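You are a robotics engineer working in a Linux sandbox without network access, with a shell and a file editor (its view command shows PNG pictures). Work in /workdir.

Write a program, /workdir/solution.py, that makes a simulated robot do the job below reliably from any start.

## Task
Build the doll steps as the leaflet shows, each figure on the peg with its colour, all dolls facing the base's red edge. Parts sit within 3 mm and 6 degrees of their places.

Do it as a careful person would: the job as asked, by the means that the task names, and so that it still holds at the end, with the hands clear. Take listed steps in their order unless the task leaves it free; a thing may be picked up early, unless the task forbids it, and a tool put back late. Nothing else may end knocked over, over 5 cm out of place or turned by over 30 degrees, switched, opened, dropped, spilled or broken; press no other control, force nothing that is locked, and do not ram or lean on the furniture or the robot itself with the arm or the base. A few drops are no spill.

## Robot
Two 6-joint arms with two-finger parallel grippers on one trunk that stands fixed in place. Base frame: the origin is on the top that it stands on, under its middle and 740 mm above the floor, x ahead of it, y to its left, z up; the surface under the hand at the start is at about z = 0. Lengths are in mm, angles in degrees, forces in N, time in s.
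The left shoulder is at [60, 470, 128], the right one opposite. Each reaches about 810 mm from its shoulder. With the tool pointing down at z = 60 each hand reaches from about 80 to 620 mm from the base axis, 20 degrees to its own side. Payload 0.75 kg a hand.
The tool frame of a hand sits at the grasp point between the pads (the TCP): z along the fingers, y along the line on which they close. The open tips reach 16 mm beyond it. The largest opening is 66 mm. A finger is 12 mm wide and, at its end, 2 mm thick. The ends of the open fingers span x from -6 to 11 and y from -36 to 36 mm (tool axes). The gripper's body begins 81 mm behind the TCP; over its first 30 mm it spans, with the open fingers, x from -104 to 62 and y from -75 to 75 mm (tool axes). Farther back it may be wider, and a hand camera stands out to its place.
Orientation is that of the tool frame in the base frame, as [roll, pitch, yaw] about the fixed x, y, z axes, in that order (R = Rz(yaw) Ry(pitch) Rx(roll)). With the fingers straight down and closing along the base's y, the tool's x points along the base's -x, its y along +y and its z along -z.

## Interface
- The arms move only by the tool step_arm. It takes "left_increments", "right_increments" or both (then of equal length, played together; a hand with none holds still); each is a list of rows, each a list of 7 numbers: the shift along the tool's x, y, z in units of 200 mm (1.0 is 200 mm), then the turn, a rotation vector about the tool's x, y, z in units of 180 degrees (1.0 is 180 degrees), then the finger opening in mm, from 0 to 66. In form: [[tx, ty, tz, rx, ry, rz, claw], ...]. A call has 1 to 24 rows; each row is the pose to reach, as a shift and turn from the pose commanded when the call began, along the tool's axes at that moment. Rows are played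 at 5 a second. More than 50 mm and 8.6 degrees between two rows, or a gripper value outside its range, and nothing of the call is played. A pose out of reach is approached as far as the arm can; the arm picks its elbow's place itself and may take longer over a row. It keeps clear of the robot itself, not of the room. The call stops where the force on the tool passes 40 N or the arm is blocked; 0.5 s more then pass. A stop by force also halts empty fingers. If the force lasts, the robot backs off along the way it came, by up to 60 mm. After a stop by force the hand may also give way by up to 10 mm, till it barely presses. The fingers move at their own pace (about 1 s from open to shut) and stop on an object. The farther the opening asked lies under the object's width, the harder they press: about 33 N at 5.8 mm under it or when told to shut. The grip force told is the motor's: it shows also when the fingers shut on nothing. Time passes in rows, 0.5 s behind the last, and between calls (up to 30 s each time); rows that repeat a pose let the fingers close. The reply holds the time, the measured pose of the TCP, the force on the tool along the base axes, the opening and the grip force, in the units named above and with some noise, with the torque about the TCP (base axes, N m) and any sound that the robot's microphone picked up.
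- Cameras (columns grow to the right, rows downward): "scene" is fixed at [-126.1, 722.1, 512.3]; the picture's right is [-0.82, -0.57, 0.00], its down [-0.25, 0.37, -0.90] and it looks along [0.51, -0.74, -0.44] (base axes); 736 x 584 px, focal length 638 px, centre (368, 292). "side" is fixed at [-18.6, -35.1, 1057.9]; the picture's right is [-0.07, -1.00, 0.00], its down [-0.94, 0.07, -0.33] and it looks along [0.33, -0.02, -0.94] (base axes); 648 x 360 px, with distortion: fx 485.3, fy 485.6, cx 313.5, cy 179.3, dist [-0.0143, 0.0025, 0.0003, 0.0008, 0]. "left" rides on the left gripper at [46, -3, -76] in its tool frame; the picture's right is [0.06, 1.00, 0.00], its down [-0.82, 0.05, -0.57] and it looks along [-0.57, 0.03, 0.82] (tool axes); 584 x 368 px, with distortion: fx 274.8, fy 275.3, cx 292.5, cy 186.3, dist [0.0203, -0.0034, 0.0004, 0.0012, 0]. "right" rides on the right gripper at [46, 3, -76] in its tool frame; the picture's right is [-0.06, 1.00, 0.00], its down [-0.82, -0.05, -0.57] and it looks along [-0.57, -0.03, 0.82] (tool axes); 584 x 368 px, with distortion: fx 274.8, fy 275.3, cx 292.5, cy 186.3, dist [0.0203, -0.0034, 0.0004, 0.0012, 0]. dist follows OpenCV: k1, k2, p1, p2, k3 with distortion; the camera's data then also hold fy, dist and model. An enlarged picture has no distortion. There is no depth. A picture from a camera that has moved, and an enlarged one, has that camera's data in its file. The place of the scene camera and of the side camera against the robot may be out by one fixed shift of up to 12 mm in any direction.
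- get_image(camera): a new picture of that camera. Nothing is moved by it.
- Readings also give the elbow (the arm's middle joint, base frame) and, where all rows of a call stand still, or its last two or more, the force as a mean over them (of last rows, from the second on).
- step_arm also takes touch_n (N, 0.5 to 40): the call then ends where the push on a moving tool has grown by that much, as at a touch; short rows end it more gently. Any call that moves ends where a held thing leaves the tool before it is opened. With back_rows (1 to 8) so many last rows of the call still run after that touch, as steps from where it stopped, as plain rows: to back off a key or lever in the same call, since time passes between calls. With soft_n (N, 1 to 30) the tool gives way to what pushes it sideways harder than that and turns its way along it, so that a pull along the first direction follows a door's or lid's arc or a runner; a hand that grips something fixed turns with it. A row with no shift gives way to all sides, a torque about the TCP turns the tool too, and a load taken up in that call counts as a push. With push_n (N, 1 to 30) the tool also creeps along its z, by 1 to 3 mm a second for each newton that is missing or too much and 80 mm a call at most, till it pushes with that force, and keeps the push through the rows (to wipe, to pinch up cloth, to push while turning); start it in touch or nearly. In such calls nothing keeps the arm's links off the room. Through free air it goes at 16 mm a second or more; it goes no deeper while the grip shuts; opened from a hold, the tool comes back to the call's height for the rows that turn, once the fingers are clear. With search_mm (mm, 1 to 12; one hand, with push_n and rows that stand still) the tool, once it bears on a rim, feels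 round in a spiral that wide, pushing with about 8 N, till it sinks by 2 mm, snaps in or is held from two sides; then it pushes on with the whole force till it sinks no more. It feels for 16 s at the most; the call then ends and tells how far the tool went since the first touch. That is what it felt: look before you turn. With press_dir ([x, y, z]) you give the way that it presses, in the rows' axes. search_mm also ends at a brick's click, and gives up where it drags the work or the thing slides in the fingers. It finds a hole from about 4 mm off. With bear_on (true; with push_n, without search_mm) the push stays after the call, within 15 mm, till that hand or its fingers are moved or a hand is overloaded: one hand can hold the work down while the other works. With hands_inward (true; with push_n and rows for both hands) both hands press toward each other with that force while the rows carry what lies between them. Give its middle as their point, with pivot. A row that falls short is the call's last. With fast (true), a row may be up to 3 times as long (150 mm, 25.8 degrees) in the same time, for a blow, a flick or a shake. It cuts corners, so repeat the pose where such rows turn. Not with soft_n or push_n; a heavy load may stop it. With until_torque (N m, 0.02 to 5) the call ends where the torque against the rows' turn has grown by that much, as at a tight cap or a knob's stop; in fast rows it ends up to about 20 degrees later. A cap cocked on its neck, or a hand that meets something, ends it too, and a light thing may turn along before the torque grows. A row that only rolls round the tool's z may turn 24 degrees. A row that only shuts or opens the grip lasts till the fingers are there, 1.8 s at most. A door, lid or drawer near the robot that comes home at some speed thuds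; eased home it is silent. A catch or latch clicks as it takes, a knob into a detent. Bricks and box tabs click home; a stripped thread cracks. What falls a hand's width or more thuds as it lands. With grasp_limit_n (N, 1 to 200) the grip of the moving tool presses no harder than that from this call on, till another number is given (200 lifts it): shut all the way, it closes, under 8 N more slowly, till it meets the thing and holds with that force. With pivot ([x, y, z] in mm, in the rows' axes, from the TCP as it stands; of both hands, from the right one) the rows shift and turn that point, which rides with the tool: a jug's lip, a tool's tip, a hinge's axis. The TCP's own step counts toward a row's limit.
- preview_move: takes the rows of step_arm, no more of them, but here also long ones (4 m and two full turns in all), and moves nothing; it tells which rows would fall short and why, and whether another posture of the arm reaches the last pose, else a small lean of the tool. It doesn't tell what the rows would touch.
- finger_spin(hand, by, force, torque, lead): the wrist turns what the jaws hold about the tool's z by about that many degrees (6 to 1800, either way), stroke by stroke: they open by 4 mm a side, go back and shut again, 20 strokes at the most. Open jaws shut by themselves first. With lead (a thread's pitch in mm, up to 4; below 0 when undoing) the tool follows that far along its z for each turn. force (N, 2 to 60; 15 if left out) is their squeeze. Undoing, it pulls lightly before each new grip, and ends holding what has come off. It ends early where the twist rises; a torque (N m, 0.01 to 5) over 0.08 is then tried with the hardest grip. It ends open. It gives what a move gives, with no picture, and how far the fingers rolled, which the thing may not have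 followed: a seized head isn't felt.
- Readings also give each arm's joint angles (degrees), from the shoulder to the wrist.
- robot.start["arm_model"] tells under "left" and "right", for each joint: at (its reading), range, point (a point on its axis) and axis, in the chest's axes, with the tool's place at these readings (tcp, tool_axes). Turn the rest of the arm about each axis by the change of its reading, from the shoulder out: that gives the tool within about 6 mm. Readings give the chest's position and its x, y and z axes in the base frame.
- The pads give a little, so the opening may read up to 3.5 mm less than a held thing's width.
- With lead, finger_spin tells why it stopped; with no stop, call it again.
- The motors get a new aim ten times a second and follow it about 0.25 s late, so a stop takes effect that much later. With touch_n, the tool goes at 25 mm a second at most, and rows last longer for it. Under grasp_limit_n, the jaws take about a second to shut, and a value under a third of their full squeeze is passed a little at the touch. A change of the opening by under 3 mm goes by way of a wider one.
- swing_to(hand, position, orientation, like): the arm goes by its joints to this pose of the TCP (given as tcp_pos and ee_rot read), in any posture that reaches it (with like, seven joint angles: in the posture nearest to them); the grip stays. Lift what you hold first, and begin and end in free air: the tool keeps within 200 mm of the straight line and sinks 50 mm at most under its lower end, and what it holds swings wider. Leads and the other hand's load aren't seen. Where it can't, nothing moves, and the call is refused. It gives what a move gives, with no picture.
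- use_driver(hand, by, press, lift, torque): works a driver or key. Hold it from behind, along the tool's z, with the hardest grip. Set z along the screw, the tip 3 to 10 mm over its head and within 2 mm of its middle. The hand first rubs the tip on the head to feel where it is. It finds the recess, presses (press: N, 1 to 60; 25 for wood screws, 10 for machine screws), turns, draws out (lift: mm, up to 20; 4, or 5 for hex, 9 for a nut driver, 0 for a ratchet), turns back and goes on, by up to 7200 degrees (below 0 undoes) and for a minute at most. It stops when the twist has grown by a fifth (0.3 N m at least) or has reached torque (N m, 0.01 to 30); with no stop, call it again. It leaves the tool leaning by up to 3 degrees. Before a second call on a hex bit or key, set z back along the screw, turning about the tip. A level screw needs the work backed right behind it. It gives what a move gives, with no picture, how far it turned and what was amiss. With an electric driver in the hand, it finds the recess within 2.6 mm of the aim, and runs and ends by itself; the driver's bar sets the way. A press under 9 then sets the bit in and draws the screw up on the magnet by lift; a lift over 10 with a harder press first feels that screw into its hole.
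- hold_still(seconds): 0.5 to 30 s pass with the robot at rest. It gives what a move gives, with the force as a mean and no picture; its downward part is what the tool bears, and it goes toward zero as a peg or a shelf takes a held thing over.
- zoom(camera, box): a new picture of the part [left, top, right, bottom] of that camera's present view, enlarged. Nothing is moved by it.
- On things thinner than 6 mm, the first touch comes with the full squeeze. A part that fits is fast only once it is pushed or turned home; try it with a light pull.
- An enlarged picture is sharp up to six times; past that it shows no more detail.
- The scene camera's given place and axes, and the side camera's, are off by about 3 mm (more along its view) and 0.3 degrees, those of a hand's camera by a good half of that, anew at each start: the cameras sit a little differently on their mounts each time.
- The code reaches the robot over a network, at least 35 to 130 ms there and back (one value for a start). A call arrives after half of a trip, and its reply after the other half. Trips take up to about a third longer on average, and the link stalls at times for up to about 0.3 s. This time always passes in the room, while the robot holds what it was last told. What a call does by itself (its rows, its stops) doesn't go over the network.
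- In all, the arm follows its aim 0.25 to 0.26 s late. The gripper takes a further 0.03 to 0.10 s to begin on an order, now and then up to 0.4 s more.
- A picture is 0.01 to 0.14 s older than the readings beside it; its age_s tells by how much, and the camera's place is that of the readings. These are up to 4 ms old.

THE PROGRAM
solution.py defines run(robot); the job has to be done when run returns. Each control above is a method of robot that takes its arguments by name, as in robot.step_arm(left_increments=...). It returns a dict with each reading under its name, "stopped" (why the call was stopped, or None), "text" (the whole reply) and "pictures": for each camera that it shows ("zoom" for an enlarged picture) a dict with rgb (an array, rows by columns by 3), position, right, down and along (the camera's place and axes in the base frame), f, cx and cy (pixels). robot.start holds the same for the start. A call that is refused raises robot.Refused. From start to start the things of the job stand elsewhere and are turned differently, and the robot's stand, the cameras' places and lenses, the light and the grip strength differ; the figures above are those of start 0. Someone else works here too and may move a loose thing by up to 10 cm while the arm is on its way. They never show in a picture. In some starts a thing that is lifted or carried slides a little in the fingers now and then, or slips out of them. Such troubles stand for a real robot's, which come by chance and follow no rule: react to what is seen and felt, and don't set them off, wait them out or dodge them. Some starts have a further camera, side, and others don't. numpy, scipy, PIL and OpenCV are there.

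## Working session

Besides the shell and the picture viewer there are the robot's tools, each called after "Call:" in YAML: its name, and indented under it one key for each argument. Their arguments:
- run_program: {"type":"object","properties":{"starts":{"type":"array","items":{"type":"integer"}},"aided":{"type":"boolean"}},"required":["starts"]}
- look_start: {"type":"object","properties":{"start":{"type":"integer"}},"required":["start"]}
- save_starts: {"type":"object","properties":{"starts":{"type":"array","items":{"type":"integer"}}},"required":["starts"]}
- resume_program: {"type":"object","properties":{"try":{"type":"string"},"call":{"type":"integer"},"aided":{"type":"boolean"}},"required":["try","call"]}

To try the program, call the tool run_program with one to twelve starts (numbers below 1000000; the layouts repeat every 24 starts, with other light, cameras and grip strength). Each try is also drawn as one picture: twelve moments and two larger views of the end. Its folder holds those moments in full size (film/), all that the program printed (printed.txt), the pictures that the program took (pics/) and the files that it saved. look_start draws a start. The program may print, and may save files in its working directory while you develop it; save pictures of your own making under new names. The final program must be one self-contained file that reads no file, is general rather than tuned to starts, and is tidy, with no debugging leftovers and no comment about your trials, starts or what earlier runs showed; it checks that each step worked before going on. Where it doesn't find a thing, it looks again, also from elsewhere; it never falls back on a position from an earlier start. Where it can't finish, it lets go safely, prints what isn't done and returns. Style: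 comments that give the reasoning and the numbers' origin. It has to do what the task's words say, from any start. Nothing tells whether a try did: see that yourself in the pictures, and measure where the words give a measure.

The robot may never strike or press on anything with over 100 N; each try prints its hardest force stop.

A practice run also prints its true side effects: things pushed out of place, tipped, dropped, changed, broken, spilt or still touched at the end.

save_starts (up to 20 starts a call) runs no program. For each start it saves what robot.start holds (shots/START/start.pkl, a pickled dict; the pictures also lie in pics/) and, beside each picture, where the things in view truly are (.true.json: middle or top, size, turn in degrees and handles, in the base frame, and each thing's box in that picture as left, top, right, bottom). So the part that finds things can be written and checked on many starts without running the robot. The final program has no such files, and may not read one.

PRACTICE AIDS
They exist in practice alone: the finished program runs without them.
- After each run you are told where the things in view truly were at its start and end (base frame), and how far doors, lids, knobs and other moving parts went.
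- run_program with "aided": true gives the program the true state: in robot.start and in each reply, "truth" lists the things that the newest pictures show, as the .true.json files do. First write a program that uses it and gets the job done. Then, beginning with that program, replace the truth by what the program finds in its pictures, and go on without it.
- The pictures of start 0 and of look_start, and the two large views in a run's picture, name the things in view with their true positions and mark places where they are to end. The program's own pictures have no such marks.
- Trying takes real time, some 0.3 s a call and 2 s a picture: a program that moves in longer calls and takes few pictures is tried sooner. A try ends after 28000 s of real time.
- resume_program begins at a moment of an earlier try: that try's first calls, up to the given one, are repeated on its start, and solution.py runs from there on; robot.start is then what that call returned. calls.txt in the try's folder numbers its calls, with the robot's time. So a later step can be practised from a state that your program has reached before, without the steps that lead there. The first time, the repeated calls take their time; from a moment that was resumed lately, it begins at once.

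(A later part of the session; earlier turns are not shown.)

```bash
cd /workdir; cat src/d_sight.py src/f_eyes.py
```

```text
from b_shape import *


class View:
    """One picture. mount is the camera's pose on the hand, a Body, that carries it."""

    def __init__(self, picture, hand, mount):
        self.rgb = np.asarray(picture["rgb"], np.float32)
        self.f, self.c = picture["f"], np.array([picture["cx"], picture["cy"]]) - 0.5
        self.size = np.array(self.rgb.shape[1::-1])
        self.hand, self.mount = hand, mount
        self.free, self.gain = np.ones(self.rgb.shape[:2], bool), np.ones(3)

    def brighten(self, gain):
        self.rgb, self.gain = self.rgb * gain, self.gain * gain

    @property
    def camera(self):
        return self.hand.T @ self.mount

    def hide(self, points):
        """Leaves the outline of these points (camera frame) out of every search."""
        outline = np.clip(self.project(points), -5000, 5000)
        mask = self.free.astype(np.uint8)
        cv2.fillConvexPoly(mask, cv2.convexHull(np.rint(outline).astype(np.int32)), 0)
        self.free = mask > 0

    def project(self, X):
        """Points in the camera's frame to pixels."""
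        return self.f * X[..., :2] / np.maximum(X[..., 2:], 1e-6) + self.c

    def rays(self, pixels):
        xy = (pixels - self.c) / self.f
        return unit(np.concatenate([xy, np.ones_like(xy[..., :1])], -1))

    def usable(self, pixels):
        at = np.rint(np.clip(pixels, 0, self.size - 1)).astype(int)
        return np.all((pixels > 1) & (pixels < self.size - 2), -1) & self.free[at[..., 1], at[..., 0]]

    def sample(self, pixels):
        return cv2.remap(self.rgb, pixels.astype(np.float32), None, cv2.INTER_LINEAR,
                         borderMode=cv2.BORDER_REPLICATE)


def chroma(rgb):
    """Colour without brightness: red against green, and yellow against blue."""
    r, g, b = rgb[..., 0], rgb[..., 1], rgb[..., 2]
    return np.stack([r - g, (r + g - 2 * b) / 1.732], -1) / (np.maximum(np.maximum(r, g), b) + 20)[..., None]


COLOURS = np.zeros((20, 3)) + 128
COLOURS[WOOD:] = [(180, 122, 85), (232, 182, 116), (150, 150, 150), (180, 40, 33), (42, 108, 58), (245, 192, 28),
                  (210, 92, 20), (225, 218, 215), (236, 106, 166), (43, 72, 172), (100, 50, 148), (50, 43, 41),
                  (188, 202, 226), (230, 180, 140), (150, 95, 55), (200, 155, 90), *[(50, 43, 41)] * 3]
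TINT = chroma(COLOURS)


def likeness(view, rgb, paint, floor, width):
    """From floor to 1, whether a colour can be that paint. Gloss pales a paint but keeps its hue."""
    # A channel at the top of the camera's range may truly be as bright as the paint would have it.
    clipped = rgb > 245 * view.gain
    light = np.where(clipped, 10, rgb / COLOURS[paint]).min(1, keepdims=True)
    seen, tint = chroma(np.maximum(rgb, clipped * light * COLOURS[paint])), TINT[paint]
    strength = np.clip(np.sum(seen * tint, -1) / (np.sum(tint * tint, -1) + 1e-9), 0.6, 1.2)
    miss = np.sum((seen - strength[..., None] * tint) ** 2, -1)
    return np.where((paint == NOTHING) | (paint >= HEAD), 0.8, floor + (1 - floor) * np.exp(-miss / (2 * width ** 2)))


def visible_edges(view, body, scene, spacing):
    """The body's edge points that should show in the view, about spacing pixels apart.

    Gives the points (body frame), their pixels, the edge's normal in the picture, and the
    paints behind and ahead along that normal.
    """
    camera = view.camera
    to_camera = inv(camera) @ body.T
    points, along = body.shape.edges(inv(to_camera)[:3, 3])
    X = apply(to_camera, points)
    pixels = view.project(X)
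    run = view.project(X + 0.1 * along @ to_camera[:3, :3].T) - pixels
    # The golden ratio thins the points evenly, however long an edge looks.
    keep = (np.arange(len(X)) * 0.618034 % 1 < np.linalg.norm(run, axis=1) * 10 / spacing)
    low, high = body.shape.vague
    keep &= (X[:, 2] > 15) & view.usable(pixels) & ((points[:, 2] <= low) | (points[:, 2] >= high))
    points, pixels, depth = points[keep], pixels[keep], np.linalg.norm(X[keep], axis=1)
    normal = unit(run[keep][:, ::-1] * [1, -1])
    # Four rays across the edge: it has to be in front, part two different surfaces, and
    # have no other edge within two pixels that would blur into it.
    across = pixels + np.array([-1.4, -0.3, 0.3, 1.4])[:, None, None] * normal
    t, paint, face = cast(scene, camera[:3, 3], view.rays(across.reshape(-1, 2)) @ camera[:3, :3].T)
    t, paint, face = np.minimum(t, 1e4).reshape(4, -1), paint.reshape(4, -1), face.reshape(4, -1, 3)

    def alike(a, b, step):
        smooth = (np.sum(face[a] * face[b], 1) > 0.75) & (abs(t[a] - t[b]) < step * depth / view.f)
        return (paint[a] == paint[b]) & (smooth | (paint[a] == NOTHING))

    good = abs(np.minimum(t[1], t[2]) - depth) < 0.5 + 4 * depth / view.f
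    good &= ~alike(1, 2, 8) & alike(0, 1, 20) & alike(2, 3, 20)
    return points[good], pixels[good], normal[good], paint[1, good], paint[2, good]


def edge_peaks(view, shape, pixels, normal, behind, ahead, reach):
    """For each edge point, the weight of a real edge at each half pixel along its normal."""
    offsets = np.arange(-2 * reach - 12, 2 * reach + 13) / 2
    line = pixels[:, None] + offsets[:, None] * normal[:, None]
    sideways = (normal[:, ::-1] * [1, -1])[:, None]
    # The mean of five parallel lines quiets the grain of the felt and of the camera.
    rgb = sum(view.sample(line + k * sideways) for k in (-2.4, -1.2, 0, 1.2, 2.4)) / 5
    change = np.linalg.norm(rgb[:, 12:-8] - rgb[:, 8:-12], axis=2)
    top = (change[:, 1:-1] > change[:, :-2]) & (change[:, 1:-1] >= change[:, 2:])
    i, j = np.nonzero(top & view.usable(line[:, 11:-11]))
    j = j + 1
    low, mid, high = change[i, j - 1], change[i, j], change[i, j + 1]
    where = j + 0.5 * (low - high) / (low - 2 * mid + high)

    def beside(steps):
        return rgb[i, np.clip(j + 10 + steps, 0, len(offsets) - 1)]

    contrast = mid / (np.linalg.norm(beside(-4) + beside(4), axis=1) / 2 + 40)
    weight = contrast ** 3 / (contrast ** 3 + 0.15 ** 3)
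    # At its very outline a glossy thing mirrors the room, so its paint may show only farther in.
    # The round figures also take on the colours of what they stand on.
    leeway = (0.1, 0.13) if shape.boxes else (0.25, 0.2)
    for sign, paint in ((-1, behind[i]), (1, ahead[i])):
        near, far = (likeness(view, beside(steps * sign), paint, *leeway) for steps in (4, 12))
        weight *= np.maximum(near, 0.8 * far)
    # Where a line crosses many edges, finding one of them says little.
    weight /= np.maximum(np.bincount(i, weight, len(pixels)) / (1 + reach / 15), 1)[i]
    table = np.zeros((2,) + change.shape)
    table[0, i, j], table[1, i, j] = weight, weight * (where / 2 - reach - 1)
    return table


def best_match(table, J, start, sigma, tries, rng):
    """The change of the unknowns (in units of their spread) that lays the edges on the peaks.

    J gives each edge point's shift in pixels per unit. From several random guesses, each
    point is drawn to the peaks near it, with "near" narrowing from round to round.
    """
    count, width = table.shape[1:]
    rows, reach = np.arange(count), (width - 1) / 4
    x = np.vstack([np.zeros(len(start)), rng.normal(size=(tries - 1, len(start))) - start])
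    outer = (J[:, :, None] * J[:, None, :]).reshape(count, -1)
    for blur in sigma:
        mass, moment = gaussian_filter1d(table, 2 * blur, axis=2, mode="constant") * (5 * blur)
        # Neighbouring points share their errors (light, blur), so each counts for less.
        trust = 1 / (4 * blur * blur)
        for _ in range(3):
            moved = x @ J.T
            at = np.clip(np.rint(2 * (moved + reach)).astype(int), 0, width - 1)
            near = mass[rows, at] * (abs(moved) < reach + 1)
            weight = trust * near / (near + 0.15)
            target = moment[rows, at] / (mass[rows, at] + 1e-9)
            H = (weight @ outer).reshape(-1, len(start), len(start)) + np.eye(len(start))
            x = np.linalg.solve(H, ((weight * target) @ J - start)[..., None])[..., 0]
        score = np.log1p(near / 0.15).sum(1) - np.sum((x + start) ** 2, 1)
        order = np.argsort(-score)[:max(6, len(x) // 2)]
        x, H, near = x[order], H[order], near[order]
    return x[0], H[0], near[0]


class Fit:
    """How well the pictures bore the model out: for each body, seen is the number of its edge
    points that should show and support the share of them found."""

    def __init__(self, tracked, owner, near, state, root, covariance):
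        self.seen = {b: int(np.sum(owner == k)) for k, b in enumerate(tracked)}
        self.support = {b: np.sum(near[owner == k] > 0.15) / max(self.seen[b], 1) for k, b in enumerate(tracked)}
        self.found = np.sum(near > 0.15) / (len(near) + 10)
        self.score = np.log1p(near / 0.15).sum() - state @ state
        self.change = (root @ state).reshape(-1, 6)
        self.covariance = root @ covariance @ root.T

    def shows(self, body, share, points=20):
        return self.seen.get(body, 0) >= points and self.support[body] >= share


def fit(views, free, tracked, scene):
    """Moves the free bodies, and all that rides on them, till the tracked ones' edges match.

    free gives each body's doubt(); the hands that carry the cameras may be among them.
    The scene holds whatever can hide an edge.
    """
    rng = np.random.default_rng(0)
    start = [b.local for b in free]
    root = block_diag(*free.values())
    root = root[:, root.any(0)]
    state = np.zeros(root.shape[1])
    for stage in range(4):
        found, rows, owner = [], [], []
        for view in views:
            camera = view.camera
            for k, body in enumerate(tracked):
                if not in_sight(view, body):
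                    continue
                points, pixels, normal, *paints = visible_edges(view, body, scene, 6 if stage else 9)
                if not len(points):
                    continue
                X = apply(inv(camera) @ body.T, points)
                pull = np.c_[normal, -np.sum(normal * X[:, :2], 1) / X[:, 2]] * view.f / X[:, 2:]
                J = np.zeros((len(X), len(root)))
                for n, node in enumerate(free):
                    sign = body.rides_on(node) - view.hand.rides_on(node)
                    if sign:
                        to_node = inv(node.T) @ camera
                        g = pull @ to_node[:3, :3].T
                        J[:, 6 * n:6 * n + 6] = sign * np.c_[g, np.cross(apply(to_node, X), g)]
                found.append((view, body.shape, pixels, normal, *paints))
                rows.append(J @ root)
                owner += [k] * len(X)
        near, H = np.zeros(0), np.eye(len(state))
        if not found:
            break
        J = np.vstack(rows)
        doubt = np.percentile(np.linalg.norm(J, axis=1), 85)
        reach = int(np.clip(2.5 * doubt, 5, 70)) if stage == 0 else (int(np.clip(doubt, 5, 9)), 4, 3)[stage - 1]
        table = np.concatenate([edge_peaks(*f, reach) for f in found], 1)
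        blurs = [b for b in (12, 7, 4, 2.4, 1.4, 0.8) if b <= max(reach / 3, 0.8)]
        step, H, near = best_match(table, J, state, blurs, (48, 1, 1, 1)[stage], rng)
        state += step
        for body, local, change in zip(free, start, (root @ state).reshape(-1, 6)):
            body.local = local @ small(change)
    return Fit(tracked, np.array(owner, int), near, state, root, np.linalg.inv(H))


def in_sight(view, body):
    X = apply(inv(view.camera) @ body.T, body.shape.centre)
    margin = body.shape.radius * 1.6
    return np.all((X[:2] > -view.c / view.f * X[2] - margin)
                  & (X[:2] < (view.size - view.c) / view.f * X[2] + margin))
from e_parts import *
from c_arm import *

WHOLE = (0, 0, 584, 368)
# Corners of a finger and of its carriage, 1 mm too large; y counts from the pad.
FINGER_HULLS = ([(11, -0.8, 17), (-5, -0.8, 17), (-15, -0.8, -55), (22, -0.8, -66), (11, 3.5, 17), (31, 22, -48)],
                [(31.5, 6, -47.5), (31.5, 36, -47.5), (22, 6, -66), (22, 50, -66)])
# Three stretches of a fingertip's outline as the hand's camera sees it: its back, its end and its pad.
FINGERTIP = np.vstack([np.linspace(a, b, 10) for a, b in (
    ((8.7, 2.4, 14.7), (12.8, 7.9, -2.7)), ((7.4, 0, 16), (-0.6, 0, 16)), ((-1.7, 0, 14.6), (-6.2, 0, -11.2)))])


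def camera_pose(picture):
    u, _, v = np.linalg.svd(np.array([picture["right"], picture["down"], picture["along"]]).T)
    return pose(u @ v, picture["position"])


class Eyes:
    """The two hand cameras, and what their pictures have told about the arms' errors.

    The readings are up to 6 degrees off, but mostly by fixed amounts per joint. A Kalman
    filter learns these, with the tray's place, from every picture that shows the tray.
    """

    def __init__(self, robot, arms, tray):
        self.robot, self.arms, self.tray = robot, arms, tray
        self.mount = {a: inv(a.reading) @ camera_pose(robot.start["pictures"][a.name]) for a in arms}
        self.gain = {a: np.ones(3, np.float32) for a in arms}
        self.state = np.zeros(51)
        self.doubt = np.diag(np.r_[ARM_SPREAD, ARM_SPREAD, 30, 30, 4 * DEG] ** 2)

    def seat_camera(self, arm, views):
        """Finds the camera's true place on the hand, up to 3 mm from the given one, by the open fingertips.

        The fingers are what stays dark in all views.
        """
        outline = FINGERTIP + [0, arm.width / 2, 0]
        outline = np.vstack([outline, outline * [1, -1, 1]])

        def pixels(offset):
            return views[0].project(apply(inv(shift(*offset) @ self.mount[arm]), outline))

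        light = np.max([view.rgb for view in views], (0, 3)).clip(0, 150).astype(np.uint8)
        (left, top), (right, bottom) = np.rint([pixels(np.zeros(3)).min(0) - 25, pixels(np.zeros(3)).max(0) + 25]).astype(int)
        lit = light > cv2.threshold(light[top:bottom, left:right], 0, 255, cv2.THRESH_OTSU)[0]
        distance = gaussian_filter(distance_transform_edt(lit) - distance_transform_edt(~lit), 1)
        found = least_squares(lambda offset: map_coordinates(distance, pixels(offset).T[::-1], order=1), np.zeros(3),
                              loss="soft_l1", bounds=(-5, 5))
        TRACE("camera", arm.name, found.x, float(np.median(abs(found.fun))))
        # With a dark thing behind a finger in every view the outline doesn't fit; then the given place stays.
        if np.median(abs(found.fun)) < 1:
            self.mount[arm] = shift(*found.x) @ self.mount[arm]
            for view in views:
                view.mount = self.mount[arm]

    def snap(self, arm, around=None):
        """A picture of the whole view or of the part round some points; zoom undoes the lens."""
        box = np.array(WHOLE, float)
        if around is not None:
            X = apply(inv(arm.hand.T @ self.mount[arm]), around)
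            pixels = np.clip(278 * X[:, :2] / np.maximum(X[:, 2:], 1) + box[2:] / 2, 0, box[2:])
            # Pictures are sharp up to six times; more than four adds little but lag to the fit.
            half = box[2:] / 2 * np.clip(max(np.ptp(pixels, axis=0) / box[2:]), 0.25, 1)
            middle = np.clip((pixels.min(0) + pixels.max(0)) / 2, half, box[2:] - half)
            box = np.clip(np.r_[middle - half, middle + half], 0, np.tile(box[2:], 2))
        return self.view(arm, self.robot.zoom(camera=arm.name, box=box.tolist())["pictures"]["zoom"], arm.width)

    def view(self, arm, picture, width, mind_other=True):
        view = View(picture, arm.hand, small(arm.errors[6:12]) @ self.mount[arm])
        view.arm, view.q = arm, arm.q
        view.brighten(self.gain[arm])
        # The hand's own fingers and their carriages, and the other arm, hide things.
        for k, corners in product((-1, 1), FINGER_HULLS):
            view.hide(apply(inv(view.mount), [(x, k * (width / 2 + y), z) for x, y, z in corners]))
        other = self.arms[arm is self.arms[0]]
        balls = other.balls(other.q, other.width)
        mask = view.free.astype(np.uint8)
        for X, radius in zip(apply(inv(view.camera), balls[:, :3]), balls[:, 3] + 3):
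            if mind_other and X[2] > radius and np.linalg.norm(X[:2]) < 1.5 * X[2] + 2 * radius:
                cv2.circle(mask, np.rint(view.project(X)).astype(int).tolist(),
                           int(view.f * radius * np.linalg.norm(X) / X[2] ** 2), 0, -1)
        view.free = mask > 0
        return view

    def predict(self, view, state):
        """For that state, the hand's pose that puts the camera right against the tray."""
        errors = state[:24] if view.arm is self.arms[0] else state[24:48]
        camera = view.arm.true(view.q, errors) @ small(errors[6:12]) @ self.mount[view.arm]
        moved = flat(*(state[48:50] - self.state[48:50]), 0, state[50] - self.state[50])
        return self.tray.T @ inv(moved) @ inv(self.tray.T) @ camera @ inv(view.mount)

    def prior(self, view):
        """The hand's expected pose, how it depends on the state, and its covariance."""
        tool = self.predict(view, self.state)
        J = np.zeros((6, 51))
        first = 24 * self.arms.index(view.arm)
        for i in [*range(first, first + 24), 48, 49, 50]:
            J[:, i] = six(inv(tool) @ self.predict(view, self.state + 1e-5 * np.eye(51)[i])) / 1e-5
        # What the model leaves unexplained is about 1 mm and a quarter degree.
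        doubt = J @ self.doubt @ J.T
        return tool, J, doubt + np.diag(spread(1.0, 0.25) ** 2 + 0.01 * np.diag(doubt))

    def learn(self, view, covariance):
        """Takes the fitted pose of the view's hand, with its covariance, into the filter."""
        tool, J, doubt = self.prior(view)
        gain = self.doubt @ J.T @ np.linalg.inv(doubt)
        step = gain @ six(inv(tool) @ view.hand.T)
        self.doubt = self.doubt + gain @ (covariance - doubt) @ gain.T
        self.state = self.state + step
        self.arms[0].errors, self.arms[1].errors = self.state[:24], self.state[24:48]
        before, self.tray.local = self.tray.T, self.tray.T @ flat(step[48], step[49], 0, step[50])
        view.hand.local = self.tray.T @ inv(before) @ view.hand.T

    def locate(self, views, free, tracked, scene, learn=True):
        """fit() with the hands free as well. Poses that the pictures don't bear out stay as they were."""
        hands = {v.hand: v for v in views}
        roots = {hand: np.linalg.cholesky(self.prior(v)[2]) for hand, v in hands.items()}
        before, tries = {b: b.local for b in [*hands, *free]}, []
        # In a new posture an arm can be a centimetre out, more than the filter expects, and the model
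        # may then lock on to a neighbouring edge. So a poor match is sought again, three times as widely.
        for widen in (1, 3):
            result = fit(views, {**{hand: widen * root for hand, root in roots.items()}, **free}, tracked, scene)
            tries.append((result.found - 0.03 * widen, result, {b: b.local for b in before}))
            for body, local in before.items():
                body.local = local
            if result.found > 0.75:
                break
        _, result, after = max(tries, key=lambda t: t[0])
        TRACE("widened", tries[0][1].found, result.found)
        for body, local in after.items():
            parts = [b for b in tracked if b.rides_on(body) or body in hands]
            if sum(result.seen[b] * (result.support[b] - 0.35) for b in parts) >= 3:
                body.local = local
        if learn and len(hands) == 1 and result.found > 0.5 and result.shows(self.tray, 0.4, 30):
            self.learn(views[0], result.covariance[:6, :6])
        for arm in self.arms:
            if arm.hand in hands:
                arm.rest = inv(arm.true(arm.q, arm.errors)) @ arm.hand.T
            else:
                arm.hand.local = arm.tool(arm.q)
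        return result
```

```bash
cd /workdir; cat tools/dev.py tools/ly1.py tools/dry2.py tools/dry3.py; ls runs | tail -15
```

```text
"development hooks: trace log and annotated pictures"
from util import *
import builtins
T0=time.time();N=[0];W=[None];KEEP=[]
def fmt(a):
    if isinstance(a,np.ndarray): return np.array2string(a,precision=2,suppress_small=True,max_line_width=200)
    if isinstance(a,float): return '%.2f'%a
    return str(a)
class Stop(BaseException): pass
BAD=[0];LIMIT=[5400,14]
def wrap_run(run):
    def go(robot):
        try: run(robot)
        except Stop: print('STOPPED by the development cap')
        print('cpu %.0f s, real %.0f s'%(time.process_time(),time.time()-T0))
    return go
def trace(tag,*a):
    BAD[0]+=tag=='TROUBLE'
    if time.time()-T0>LIMIT[0] or BAD[0]>LIMIT[1]: raise Stop
    if tag=='widened' and a[0]==a[1]: return
    if tag=='job': W[0]=a[0];return
    if tag=='play':
        with open('plays.pkl','ab') as f: pickle.dump((a[0].name,np.array(a[1]),a[0].q,a[0].force,a[0].way,a[0].held is not None),f)
        if np.max(abs(a[0].q-a[0].aim))<2.5*DEG and 'short' not in a[2]['text']: return
        tag,a='SHORT',[a[0].name,(a[0].q-a[0].aim)/DEG,a[0].q/DEG,a[2]['text'][:420].replace('\n',' | ')]
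    if tag=='fit':
        views,r=a;N[0]+=1;os.makedirs('fits',exist_ok=True)
        ims=[overlay(v,list(r.seen),1,3,[b for b in W[0].things if b not in r.seen]) for v in views]
        cv2.imwrite('fits/%04d.jpg'%N[0],np.vstack(ims),[1,90])
        with open('keep.pkl','ab') as f: pickle.dump((N[0],[(v.arm.name,cv2.imencode('.png',np.clip(v.rgb/v.gain,0,255).round().astype('uint8'))[1],v.gain,v.f,v.c,v.camera,cv2.imencode('.png',v.free.astype('uint8'))[1],v.hand.T,v.arm.width) for v in views],{b.name:b.T for b in W[0].things},[x.held.name for x in W[0].arms if x.held]),f)
        a=['#%d'%N[0],''.join(v.arm.name[0] for v in views),'%.2f'%r.found]+['%s:%d/%.2f'%(b.name.replace(' ','_'),r.seen[b],r.support[b]) for b in r.seen if r.seen[b]>5]
    with open('trace.txt','a') as f: f.write('%4d %s %s\n'%(time.time()-T0,tag,' '.join(fmt(x) for x in a)))
from dry2 import *
def world(run,n,start):
    (_,V,T,held),=kept(run,{n})
    j=Dry(Rb(start));j.tray.local=T['tray'];j.things=[j.tray]
    for p in [j.base,*j.racked,*j.figures.values()]:
        if p.name in T: p.put(T[p.name],j.tray);j.things.append(p)
    l=Body('leaflet',leaflet_shape(),np.eye(4),j.tray);l.put(T['leaflet'],j.tray);j.things.append(l);j.leaflet=l
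    return j
if __name__=='__main__':
  for n in (71,73,77):
    j=world('018_start10',n,10);d=j.figures[ORANGE]
    print(d.T[:3,3],d.T[:3,2],'leaflet',apply(j.leaflet.T,[(215,0,0),(215,0,100)]))
    spin = np.arctan2(-d.T[2, 0], d.T[2, 1]) + np.pi
    for h,w in((6,30),(9,30),(14,28),(31,21),(50,19)):
        res=[]
        for aside,tilt,roll,short,extra in product((0,-15,15,-30,30),(52,44,62,90,115,130,140),(0,np.pi),(6,9,12),(20,13,8)):
            T=d.T@flat(0,0,0,spin+aside*DEG)@down((0,0,h),90,tilt)@flat(0,0,-short,roll)
            for a in j.arms:
                if T[2,2]<-.5: res.append((round(j.fits(a,d,T,w+extra),1),a.name,aside,tilt,round(roll),short,extra))
        res.sort(reverse=True);print(h,[tuple(map(lambda x:x if isinstance(x,str) else float(x),r)) for r in res[:3]])
"whole job on a kinematic stand-in with perfect sight: dry2.py starts..."
import os;os.environ["OMP_NUM_THREADS"]="1"
from util import *
from fakerobot import Kin
import c_arm,l_job,j_search,i_hands,g_bench,k_plan
from l_job import *
c_arm.LAG[:]=0
LOG=[]
for m in(l_job,j_search,i_hands,g_bench,k_plan): m.TRACE=lambda *a:LOG.append(a)
class Rb(Kin):
    class Refused(Exception): pass
    def hold_still(s,seconds): return s.r
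class R:
    found=1
    def shows(s,*a): return True
class Dry(Job):
    def take_stock(s):
        n=s.n;tray,B=true_bodies(n);s.tray.local=tray.T;s.things=[s.tray];rng=np.random.default_rng(n)
        S=sorted([B['side1'],B['side2']],key=lambda b:-b.T[1,3]);B['first side'],B['second side']=S;B['pot']=B['toy water pot'];G=Ground([s.room,s.tray])
        for p in [s.base,*s.racked,*s.figures.values()]:
            b=B[p.name];p.put(b.T,s.tray);t=getattr(b,'truth',None)
            if t and t['tilt']:
                Rm=rot_z(rng.uniform(0,6.3))@rot_x(t['tilt']*DEG);p.put(pose(Rm,G.rest(p.shape,Rm[None],np.array([t['centre'][:2]]))[0]),s.tray)
            s.things.append(p)
        s.things.append(Body('leaflet',leaflet_shape(),shift(-200,212,0)@pose(rot_x(-33*DEG)),s.tray));s.overview(False)
    def measure(s,*a): return R()
    def retrace(s,*a): pass
    def read_face(s,arm,d): d.yaw_doubt=1.5*DEG*(d.kind=='doll')
    def find(s,parts,*a): s.things+=parts
    def pick(s,a,p,g,*k): s.robot.want=g.width;Job.pick(s,a,p,g,*k)
if __name__=='__main__':
  for n in map(int,sys.argv[1:]):
    LOG.clear();rb=Rb(n);t=time.time();j=Dry(rb);j.n=n;j.build()
    for a in j.arms: j.park(a)
    o=[]
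    for a in LOG:
        if a[0]=='take': o.append(a[1][:3]+('L' if a[2]=='left' else '')+'%.1f'%a[4])
        if a[0]=='aside': o.append('>(%d,%d%s)'%(*a[2][:2],'' if a[4]>.9 else ' lying'))
        if a[0]=='sweep': o.append('SWEEP %s %s %s %.0f %s'%a[1:])
        if a[0]=='detour': o.append('~%d'%a[2])
        if a[0]=='stroke': o.append('B%s%d/%d'%(a[1][0],a[2],a[3]))
        if a[0] in('TROUBLE','noway'): o.append('!'+str(a[-1]))
    print(n,'%.0fs'%(time.time()-t),'rows',rb.rows,'missing',[p.name for p in j.places if not p.seated],' '.join(o).replace(' >','>'),flush=True)
"fallen large parts on the kinematic stand-in: dry3.py kind seed0 seed1"
from dry2 import *
kind=sys.argv[1]
for seed in range(int(sys.argv[2]),int(sys.argv[3])):
    LOG.clear();rb=Rb(5);j=Dry(rb);j.n=5;rng=np.random.default_rng(seed)
    for a in j.arms: a.sync()
    j.overview=lambda *a:[];j.take_stock();j.base.put(j.site(),j.tray);j.base.seated=True
    for f in j.figures.values():
        if j.in_the_way(f.middle[None])[0]: j.things.remove(f)
    part={'side':j.sides[seed%2],'tread':j.treads[seed%3],'flip':j.treads[seed%3],'arch':j.arch}[kind]
    for p in j.places:
        if p is part: break
        p.put(j.seat(p),j.places[p][0]);p.seated=True
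    j.things.remove(part);G=j.ground();a,b=part.middle[:2],apply(j.seat(part),part.shape.centre)[:2]
    for _ in range(3000):
        Rm=rot_z(rng.uniform(0,6.3))@{'side':rot_y(rng.choice([-1,1])*np.pi/2),'tread':np.eye(3),'flip':rot_x(np.pi),'arch':rot_x(np.pi/2)}[kind]
        xy=a+rng.uniform()*(b-a)+rng.normal(0,35,2);T=pose(Rm,G.rest(part.shape,Rm[None],xy[None])[0]);P=apply(T,part.shape.balls[:,:3])
        if j.room_for(np.c_[P,0*P[:,0]]).min()>-.6 and np.mean(P[:,2]-G.under(P[:,:2])<20)>.6: break
    part.put(T,j.tray);j.things.append(part);t=time.time();m=part.middle
    j.park(j.left);j.park(j.right);ok=j.persist(part,j.assemble);o=[]
    for a in LOG:
        if a[0]=='take': o.append('take'+a[2][0]+str(a[3][:3].round()))
        if a[0]=='meeting': o.append('M'+a[2][0]+str(a[3][:3].round())+('none' if a[4] is None else ''))
        if a[0] in('TROUBLE','noway'): o.append('!'+str(a[-1]))
    print(seed,part.name,m.round(),'%.0f'%(yaw_of(T)/DEG),ok,'%.0fs'%(time.time()-t),' '.join(o),flush=True)
019_start66
019_start71
020_start20
020_start7
021_start30
021_start35
021_start39
021_start41
021_start43
021_start44
021_start50
021_start55
021_start62
021_start72
022_start44
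```

```bash
cd /workdir; ls runs/021_start50 runs/021_start50/film | head -40; cat runs/021_start50/printed.txt | cut -c1-200; cat tools/tr.py tools/show.py
```

```text
runs/021_start50:
calls.txt
film
film.png
fits
keep.pkl
pics
plays.pkl
printed.txt
solution.py
trace.txt

runs/021_start50/film:
00_0s.png
01_38s.png
02_109s.png
03_157s.png
04_244s.png
05_337s.png
06_514s.png
07_708s.png
08_878s.png
09_1028s.png
10_1268s.png
11_1437s.png
Trying again, as the right arm stopped in row 13 (right hand): the held thing left the tool; the commanded pose is now the measured one.
Trying again, as the pink doll is not to be seen.
Trying again, as the pink doll is not to be seen.
Trying again, as the pink doll is not to be seen.
Trying again, as the pink doll is not to be seen.
Not in place: pink doll.
cpu 326 s, real 3019 s
"tr.py run from to [skip tags]: a compact trace"
import sys,re
r=sys.argv[1];r=r.replace('_','_start') if 'start' not in r else r
a,b=int(sys.argv[2]),int(sys.argv[3]);skip=set(sys.argv[4:])
only=[s[1:] for s in skip if s[0]=='+']
for l in open(f'/workdir/runs/{r}/trace.txt'):
    w=l.split()
    if not w[0].isdigit(): continue
    if a<=int(w[0])<=b and (w[1] in only if only else w[1] not in skip):
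        l=re.sub(r'np\.float64\((.{1,4})[^)]*\)',r'\1',l);l=re.sub(r'\[ +','[',l);l=re.sub(r' +',' ',l)
        l=l.replace('_tread','T').replace('_doll','D').replace('first_side','S1').replace('second_side','S2').replace('/0.','/.')
        print(l.strip()[:200])
"show.py cols scale run:n,n,n ..."
import sys;sys.path.insert(0,'/workdir/tools')
from util import *
ims=[];lab=[];sc=float(sys.argv[2])
for a in sys.argv[3:]:
    r,ns=a.split(':');r=r.replace('_','_start') if 'start' not in r else r
    for n in ns.split(','):
        I=cv2.imread(f'/workdir/runs/{r}/fits/{int(n):04d}.jpg')
        for k in range(0,len(I),372): ims.append(cv2.resize(I[k:k+372],None,fx=sc,fy=sc,interpolation=cv2.INTER_AREA));lab.append(r.replace('start','')+' #'+n)
sheet(ims,int(sys.argv[1]),labels=lab)
```

View /workdir/runs/021_start50/film.png

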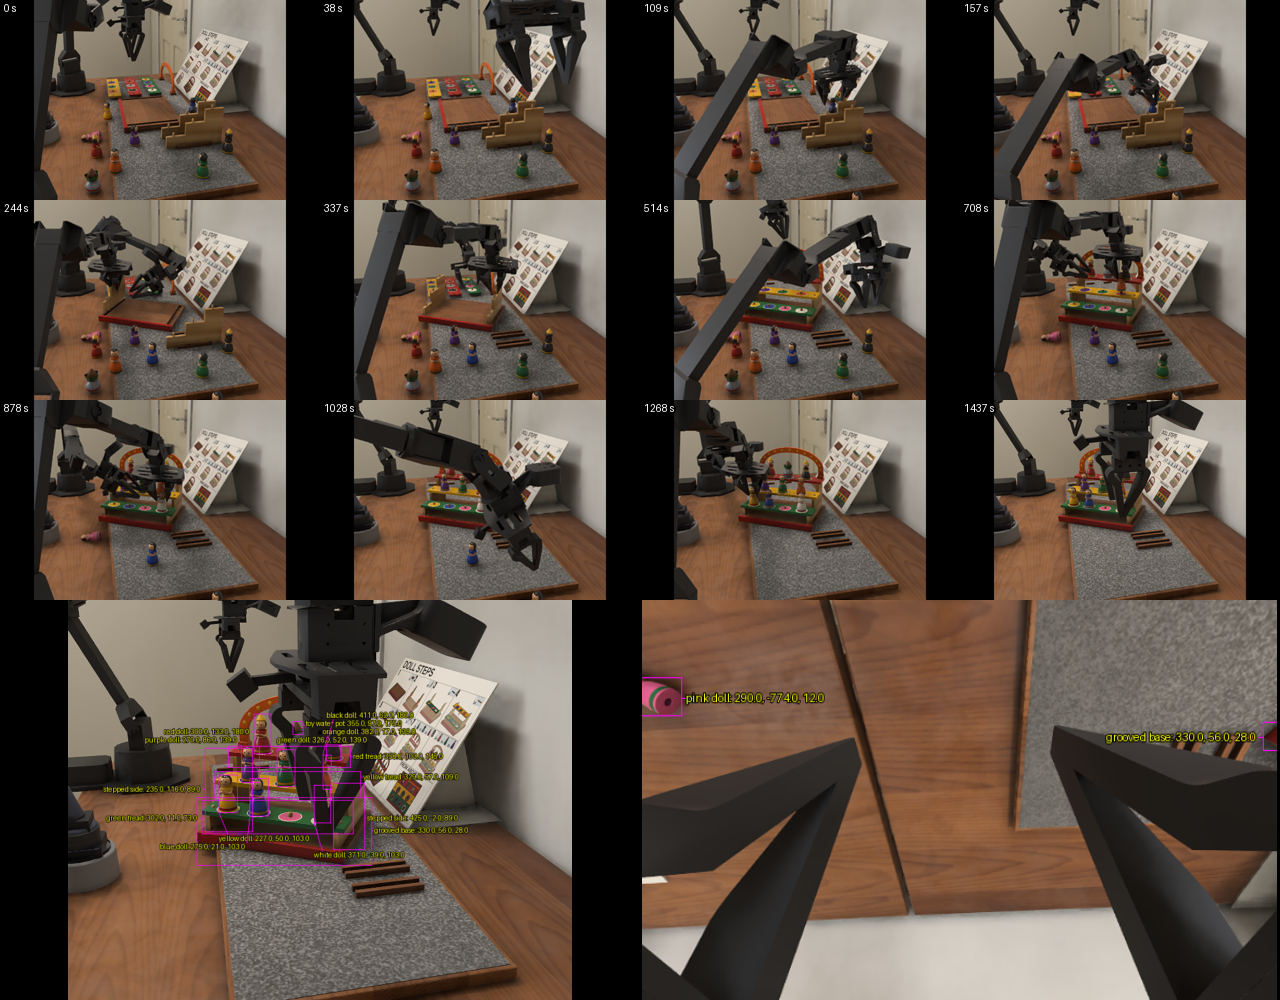

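```bash
cd /workdir; grep -n "TROUBLE" runs/021_start50/trace.txt | cut -c1-160; python3 tools/tr.py 021_50 0 4000 +take +TROUBLE +found +aside +face | tail -50 | cut -c1-170
```

```text
797:2333 TROUBLE pink doll the right arm stopped in row 13 (right hand): the held thing left the tool; the commanded pose is now the measured one
826:2476 TROUBLE pink doll the pink doll is not to be seen
840:2556 TROUBLE pink doll the pink doll is not to be seen
949:2859 TROUBLE pink doll the pink doll is not to be seen
963:2936 TROUBLE pink doll the pink doll is not to be seen
1718 face left -30 [35, 320, 1.0]
1798 face right 75 [0, 140, 1.0]
1806 take purple doll right [0. 0. 50. -113.44 113.44 25.15] 0.00
1848 face left -45 [50, 210, 1.0]
1924 take white doll right [0. 0. 50. -113.44 113.44 25.15] 0.00
1961 face left -15 [62, 170, 1.0]
2041 face right 120 [45, 230, 0.91]
2054 face right 90 [45, 350, 1.0]
2064 found pink doll [141.27 -50.35 11.83] 0.76 0.74 [141.13 -48.9 12.29] 98.58
2065 face right 90 [45, 180, 1.0]
2100 take pink doll right [-0. -10.88 25.93 -50.54 50.54 79.33] 3.15
2151 aside pink doll [371.46 -300.44 35.2 ] 146.16 -0.15
2194 face right -120 [30, 230, 0.91]
2202 face right 0 [30, 230, 0.91]
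2213 found pink doll [354.29 -325.63 29.83] 0.70 0.75 [354.37 -326.23 30.5 ] 98.88
2216 face right -15 [30, 140, 1.0]
2234 take pink doll right [-0. -7.09 36.54 -96.18 96.18 46.91] -0.50
2272 aside pink doll [385. -520. 0.] -128.75 1.00
2303 take pink doll right [0. 0. 50. -113.44 113.44 25.15] 0.00
2333 TROUBLE pink doll the right arm stopped in row 13 (right hand): the held thing left the tool; the commanded pose is now the measured one
2337 face right -15 [0, 140, 1.0]
2344 face right 0 [30, 230, 0.91]
2353 face right -120 [30, 230, 0.91]
2361 found pink doll [526.64 -311.72 28.41] 0.00 0
2361 face left -60 [45, 420, 1.0]
2369 found pink doll [387.87 -424.45 11.83] -0.61 0
2371 face right 120 [30, 230, 0.91]
2385 found pink doll [491.87 -523.83 24. ] -0.59 0
2476 found pink doll [556.46 175.15 67.27] 0.00 0
2476 TROUBLE pink doll the pink doll is not to be seen
2556 found pink doll [668.56 16.38 29.9 ] 0.24 0.00 [669.16 18.85 29.9 ] 0.00
2556 TROUBLE pink doll the pink doll is not to be seen
2562 face right 45 [0, 140, 1.0]
2572 take blue doll right [0. 0. 50. -113.44 113.44 25.15] 0.00
2598 face left -45 [50, 210, 1.0]
2676 take yellow doll right [0. 0. 50. -113.44 113.44 25.15] 0.00
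2714 face left -60 [50, 210, 1.0]
2767 face right 60 [15, 140, 1.0]
2776 face right 60 [30, 180, 1.0]
2859 found pink doll [602.19 434.56 147.94] 0.00 0
2859 TROUBLE pink doll the pink doll is not to be seen
2936 found pink doll [673.57 19.16 29.9 ] 0.06 0
2936 TROUBLE pink doll the pink doll is not to be seen
2942 face right 60 [15, 140, 1.0]
2954 face right 60 [15, 180, 1.0]
2964 face right 60 [30, 180, 1.0]
2971 face right 60 [15, 140, 1.0]
2979 face right 60 [15, 140, 1.0]
2988 face left 60 [15, 180, 1.0]
2999 face right 60 [45, 230, 1.0]
```

```bash
cd /workdir; for d in runs/01[5-9]_* runs/02*; do [ -f $d/trace.txt ] || continue; echo "$d: $(grep -c ' take ' $d/trace.txt) takes | $(grep TROUBLE $d/trace.txt | cut -d' ' -f1-40 | sed 's/TROUBLE//; s/; the commanded.*//; s/the right arm stopped in row//; s/the left arm stopped in row//' | cut -c1-75 | head -5 | tr '\n' ';') => $(grep -h 'Not in place\|are built\|STOPPED' $d/printed.txt | cut -c1-40)"; done
```

```text
runs/015_start0: 3 takes |  202  base the base is not where it was; 317  first side the right arm stopped: stopped in row 13 (right hand): the; 332  first side the first side is not where it was; 352  first side the first side is not where it was; 368  first side no hand reaches the first side; => Not in place: first side, second side, g
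runs/015_start14: 80 takes |  116  purple doll the purple doll is not where it was; 151  purple doll the purple doll is not where it was; 186  purple doll the purple doll is not where it was; 206  purple doll the purple doll is not where it was; 223  purple doll the purple doll is not where it was; => Not in place: arch, pot, orange doll, gr
runs/015_start18: 22 takes |  240  pot the pot is not where it was; 643  green tread out of the left arm's reach;1573  orange doll the orange doll is not where it was;1761  green doll the green doll is not where it was;1789  green doll the green doll is not where it was; => Not in place: green doll, pink doll, yel
runs/015_start5: 25 takes |  874  orange doll the orange doll is not where it was; 953  orange doll the orange doll is not where it was;1075  orange doll the orange doll is not where it was;1213  orange doll the orange doll is not where it was;1407  orange doll the orange doll is not where it was; => Not in place: green doll, pink doll.
runs/018_start1: 4 takes |  368  base the right arm fell short of its aim; 385  base the base is not where it was; 508  base the right arm fell short of its aim; => Not in place: first side, second side, g
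runs/018_start10: 23 takes |  415  orange doll no hand reaches the orange doll; 436  orange doll no hand reaches the orange doll; 902  first side the first side does not go in;1245  orange doll no hand reaches the orange doll;1268  orange doll no hand reaches the orange doll; => Not in place: orange doll.
runs/018_start12: 22 takes |  => The doll steps are built.
runs/018_start13: 22 takes |  730  red tread  8 (left hand): the held thing left the tool; 920  black doll the black doll is not where it was; => The doll steps are built.
runs/018_start17: 22 takes |  919  red doll the red doll is not where it was;1578  blue doll  11 (right hand): the held thing left the tool; => The doll steps are built.
runs/018_start21: 23 takes |  298  base the left arm fell short of its aim;1071  orange doll the orange doll is not where it was;1090  orange doll the orange doll is not where it was; => The doll steps are built.
runs/018_start3: 21 takes |  => The doll steps are built.
runs/018_start8: 26 takes |  => The doll steps are built.
runs/019_start48: 23 takes | 1059  pot the pot is not where it was;1092  pot the pot is not where it was;1121  pot the pot is not where it was; => The doll steps are built.
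runs/019_start49: 24 takes | 1305  pot the pot is not where it was;1338  pot the pot is not where it was;1373  pot the pot is not where it was; => The doll steps are built.
runs/019_start52: 41 takes |  974  second side the second side does not go in;3362  blue doll the blue doll is not where it was; => The doll steps are built.
runs/019_start53: 17 takes |  361  base the left arm fell short of its aim;2090  yellow doll the yellow doll is not where it was; => The doll steps are built.
runs/019_start54: 5 takes |  378  yellow doll the yellow doll is not where it was; 604  base the base is not to be seen; 690  base the base is not to be seen; => Not in place: first side, second side, g
runs/019_start57: 21 takes |  => The doll steps are built.
runs/019_start58: 30 takes |  689  first side the first side does not show as it should; 944  second side  3 (right hand): the held thing left the tool;1058  second side the second side does not show as it should;1695  pot the pot is not where it was;1986  orange doll the right arm fell short of its aim; => The doll steps are built.
runs/019_start64: 24 takes |  => The doll steps are built.
runs/019_start66: 20 takes | 2022  yellow doll the yellow doll is not where it was; => The doll steps are built.
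runs/019_start71: 22 takes |  432  purple doll the right arm fell short of its aim; => The doll steps are built.
runs/021_start30: 19 takes |  364  black doll no hand reaches the black doll; => The doll steps are built.
runs/021_start35: 20 takes |  => The doll steps are built.
runs/021_start39: 21 takes |  => The doll steps are built.
runs/021_start41: 21 takes |  309  red doll no hand reaches the red doll; => The doll steps are built.
runs/021_start43: 18 takes |  => The doll steps are built.
runs/021_start44: 16 takes |  314  red doll no hand reaches the red doll; 324  red doll no hand reaches the red doll; 620  base the left arm is not allowed there;1259  red doll no hand reaches the red doll;1330  red doll no hand reaches the red doll; => STOPPED by the development cap
runs/021_start50: 22 takes | 2333  pink doll  13 (right hand): the held thing left the tool;2476  pink doll the pink doll is not to be seen;2556  pink doll the pink doll is not to be seen;2859  pink doll the pink doll is not to be seen;2936  pink doll the pink doll is not to be seen; => Not in place: pink doll.
runs/021_start55: 21 takes |  262  pot no hand reaches the pot; 293  pot no hand reaches the pot; 692  pot no hand reaches the pot; 707  pot no hand reaches the pot; => The doll steps are built.
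runs/021_start62: 5 takes |  645  green tread  10 (left hand): the held thing left the tool; 675  green tread no hand reaches the green tread; 686  green tread no hand reaches the green tread; => Not in place: green tread, yellow tread,
runs/021_start72: 29 takes |  => The doll steps are built.
```

```bash
cd /workdir; python3 tools/tr.py 021_62 600 700 settle line widened | cut -c1-190; python3 tools/show.py 2 1 021_62:$(grep ' fit ' runs/021_start62/trace.txt | tail -4 | sed 's/.*#\([0-9]*\).*/\1/' | paste -sd,)
```

```text
600 fit #65 rl 0.79 tray:224/.90 S2:199/.90 arch:37/.00 base:150/.73
600 err second side [0.21 0.08 -0.24 -0.07 -0.05 0.1 ]
607 fit #66 lr 0.91 tray:259/.93 S2:257/.90 base:138/.98
607 check second side [0.51 0.07 -0.48 0.04 -0.26 0.13] 0.00
607 check first side [-0.26 0.97 0.51 0.64 0.39 0.06] 0.00
607 check second side [0.51 0.07 -0.48 0.04 -0.26 0.13] 0.00
607 check green tread [-84.09 340.71 -39.3 -0.27 -0.23 -59.4 ] 0.00
608 take green tread left [0. 0. 13. -1.23 159.86 6.98] 0.50
611 detour left 22 3
617 fit #67 l 0.94 tray:123/.85 S1:9/.89 S2:51/.92 greenT:491/.97 redT:205/.97 arch:46/.74 base:145/1.00
622 fit #68 l 0.93 tray:61/.75 S2:24/.88 greenT:618/.98 redT:65/.98 arch:60/.72 base:53/1.00
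625 at grasp [0.38 -0.62 0.35 -0.27 -0.24 -0.47]
630 width 51.60
635 fit #69 l 0.96 tray:101/.89 S2:46/.83 greenT:606/.98 redT:206/.99 arch:13/.77 base:101/.99
645 SHORT left [35.65 -22.25 19.8 -24.73 5.04 82.11] [-36.55 12.54 79.79 -6.26 78.55 30.58] time: 277.4 | left_tcp_pos: [412.6, 182.1, 199.7] | left_ee_rot: [-179.2, 11.0, 113.7] | left_cont
645 TROUBLE green tread the left arm stopped in row 10 (left hand): the held thing left the tool; the commanded pose is now the measured one
648 face left -165 [0, 260, 1.0]
653 fit #70 l 0.54 tray:111/.72 S1:79/.89 S2:39/.97 yellowT:50/.98 redT:182/.98 base:149/.94 greenT:423/.02
654 fit #71 l 0.55 tray:110/.71 S1:80/.89 S2:39/1.00 yellowT:50/.98 redT:183/.98 base:148/.94 greenT:420/.03
654 fit #72 l 0.54 tray:110/.70 S1:80/.88 S2:39/.97 yellowT:50/.98 redT:184/.98 base:147/.94 greenT:422/.02
655 face left -150 [15, 230, 0.83]
659 fit #73 l 0.90 tray:160/.79 S1:70/.87 yellowT:38/1.00 redT:261/.98 arch:16/.81 base:129/.93
660 face left -45 [45, 230, 0.83]
666 fit #74 l 0.77 tray:153/.70 S1:11/.91 S2:32/.91 arch:57/.65 base:76/1.00
667 found green tread [374.68 281.85 35. ] 1.14 0.90 [372.12 282.94 33.91] 15.49
667 face left 0 [0, 260, 1.0]
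672 fit #75 l 0.92 tray:115/.80 redT:87/1.00 arch:112/.93 base:30/1.00 greenT:495/.95
672 check green tread [-99.91 325.31 -40.67 13.77 -8.81 -56.81] 0.00
675 TROUBLE green tread no hand reaches the green tread
680 face left 0 [0, 260, 1.0]
683 fit #76 l 0.94 tray:113/.84 redT:95/1.00 arch:113/.95 base:31/1.00 greenT:489/.96
683 check green tread [-99.83 325.34 -40.68 13.78 -8.8 -56.77] 0.00
686 TROUBLE green tread no hand reaches the green tread
```

View /workdir/view/a.png

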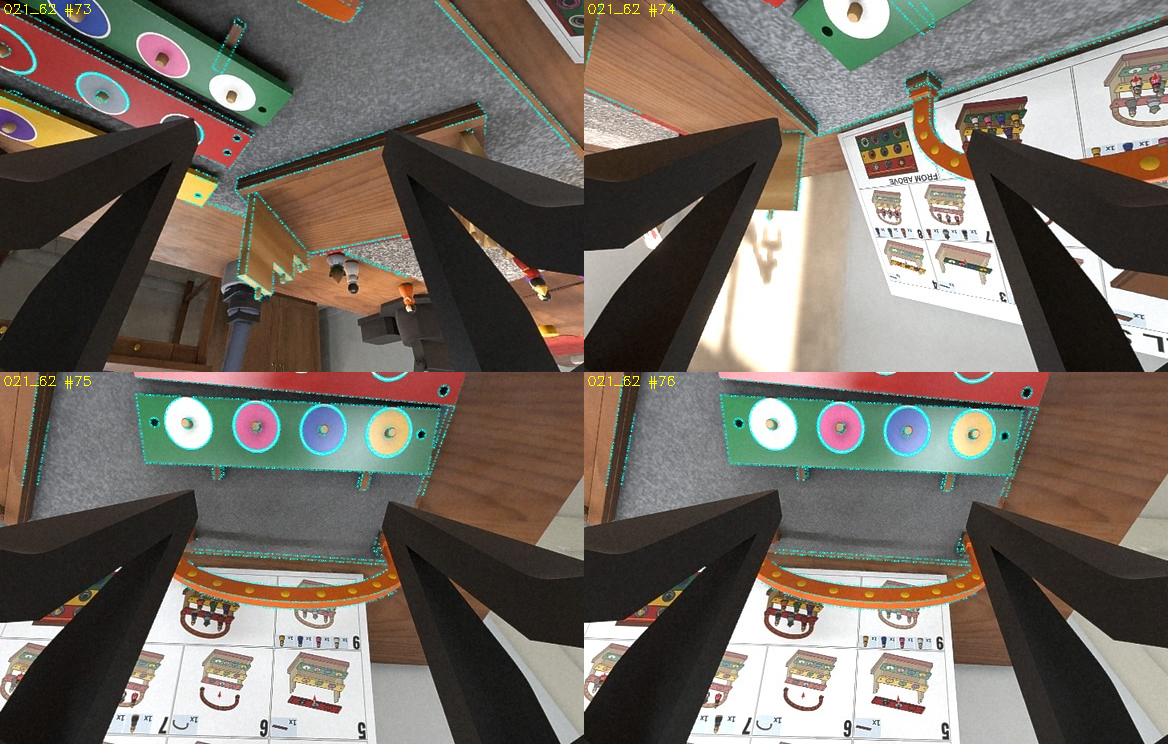

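```bash
cd /workdir; grep -n "TROUBLE" runs/021_start44/trace.txt | cut -c1-150; python3 tools/tr.py 021_44 1600 2600 +take +TROUBLE +found +aside +meeting +noway +width +veto +at | cut -c1-210 | head -70
```

```text
44: 314 TROUBLE red doll no hand reaches the red doll
49: 324 TROUBLE red doll no hand reaches the red doll
166: 620 TROUBLE base the left arm is not allowed there
425:1259 TROUBLE red doll no hand reaches the red doll
446:1330 TROUBLE red doll no hand reaches the red doll
481:1468 TROUBLE second side the right arm stopped in row 21 (right hand): the force on the tool passed its limit at 47 N (the readings are from after
518:1615 TROUBLE second side the right arm stopped in row 21 (right hand): the force on the tool passed its limit at 47 N (the readings are from after
558:1761 TROUBLE second side the right arm stopped in row 22 (right hand): the force on the tool passed its limit at 45 N (the readings are from after
595:1916 TROUBLE second side the right arm fell short of its aim
624:2091 TROUBLE second side no room for the right arm
643:2188 TROUBLE second side no room for the right arm
658:2246 TROUBLE red doll no hand reaches the red doll
663:2270 TROUBLE red doll no hand reaches the red doll
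699:2394 TROUBLE second side no room for the right arm
1615 TROUBLE second side the right arm stopped in row 21 (right hand): the force on the tool passed its limit at 47 N (the readings are from after the stop); the commanded pose is now the measured one
1625 aside second side [433.12 -242.04 18. ] -88.18 1.00
1698 found second side [396.21 -231.96 86.5 ] 0.74 0.81 [389.75 -232.92 88.92] 0.19
1708 take second side right [0. 15. 55. -115.23 115.23 22.4 ] 0.00
1732 at grasp [0.48 -0.05 0.51 -0.06 0.07 0.49]
1736 width 8.20
1761 TROUBLE second side the right arm stopped in row 22 (right hand): the force on the tool passed its limit at 45 N (the readings are from after the stop); the commanded pose is now the measured one
1768 aside second side [432.74 -242.23 18. ] -88.22 1.00
1842 found second side [376.86 -243.93 77.5 ] 0.69 0.81 [376.3 -244.39 78.54] 0.29
1851 take second side right [0. 15. 55. -115.23 115.23 22.4 ] 0.00
1874 at grasp [0.67 -0.15 -0.05 0. -0.11 -0.06]
1880 width 8.20
1916 TROUBLE second side the right arm fell short of its aim
1926 aside second side [432.45 -242.34 18. ] -88.25 1.00
2012 found second side [379.43 -284.39 31.36] 2.05 0.82 [378.27 -283.92 30.12] 97.04
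2027 take second side right [-12.5 -40. 17.5 -69.28 69.28 -69.28] 3.00
2044 at grasp [-0.17 0.23 0.05 -0.04 0.31 -0.01]
2048 width 35.30
2091 TROUBLE second side no room for the right arm
2098 aside second side [368.92 -227.47 38.42] -80.28 -0.15
2126 take second side right [-12.5 -40. 17.5 -69.28 69.28 -69.28] 3.00
2145 at grasp [-0.6 -1.04 0.43 -0.07 0.36 -0.18]
2150 width 35.10
2188 TROUBLE second side no room for the right arm
2195 aside second side [371.4 -223.48 37.57] -81.96 -0.13
2232 found red doll [138.56 -421.72 50.5 ] 0.88 0.45 [139.35 -423.43 50.5 ] 0.00
2246 TROUBLE red doll no hand reaches the red doll
2270 TROUBLE red doll no hand reaches the red doll
2289 take purple doll right [0. 0. 50. -113.44 113.44 25.15] 0.00
2305 at grasp [0.32 0.19 -0. -0.12 0.12 -0.37]
2308 width 19.40
2317 aside purple doll [460. -475. 0.] -90.72 1.00
2344 take second side right [-12.5 -40. 17.5 -69.28 69.28 -69.28] 3.00
2359 at grasp [0.46 0.38 0.51 -0.26 0.08 0.08]
2363 width 35.30
2394 TROUBLE second side no room for the right arm
2399 aside second side [371.06 -226.77 37.66] -81.40 -0.14
2422 take second side right [-12.5 -40. 17.5 -69.28 69.28 -69.28] 3.00
2436 at grasp [0.1 -1.04 -1.17 0.19 0.39 -0.11]
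2440 width 35.10
```

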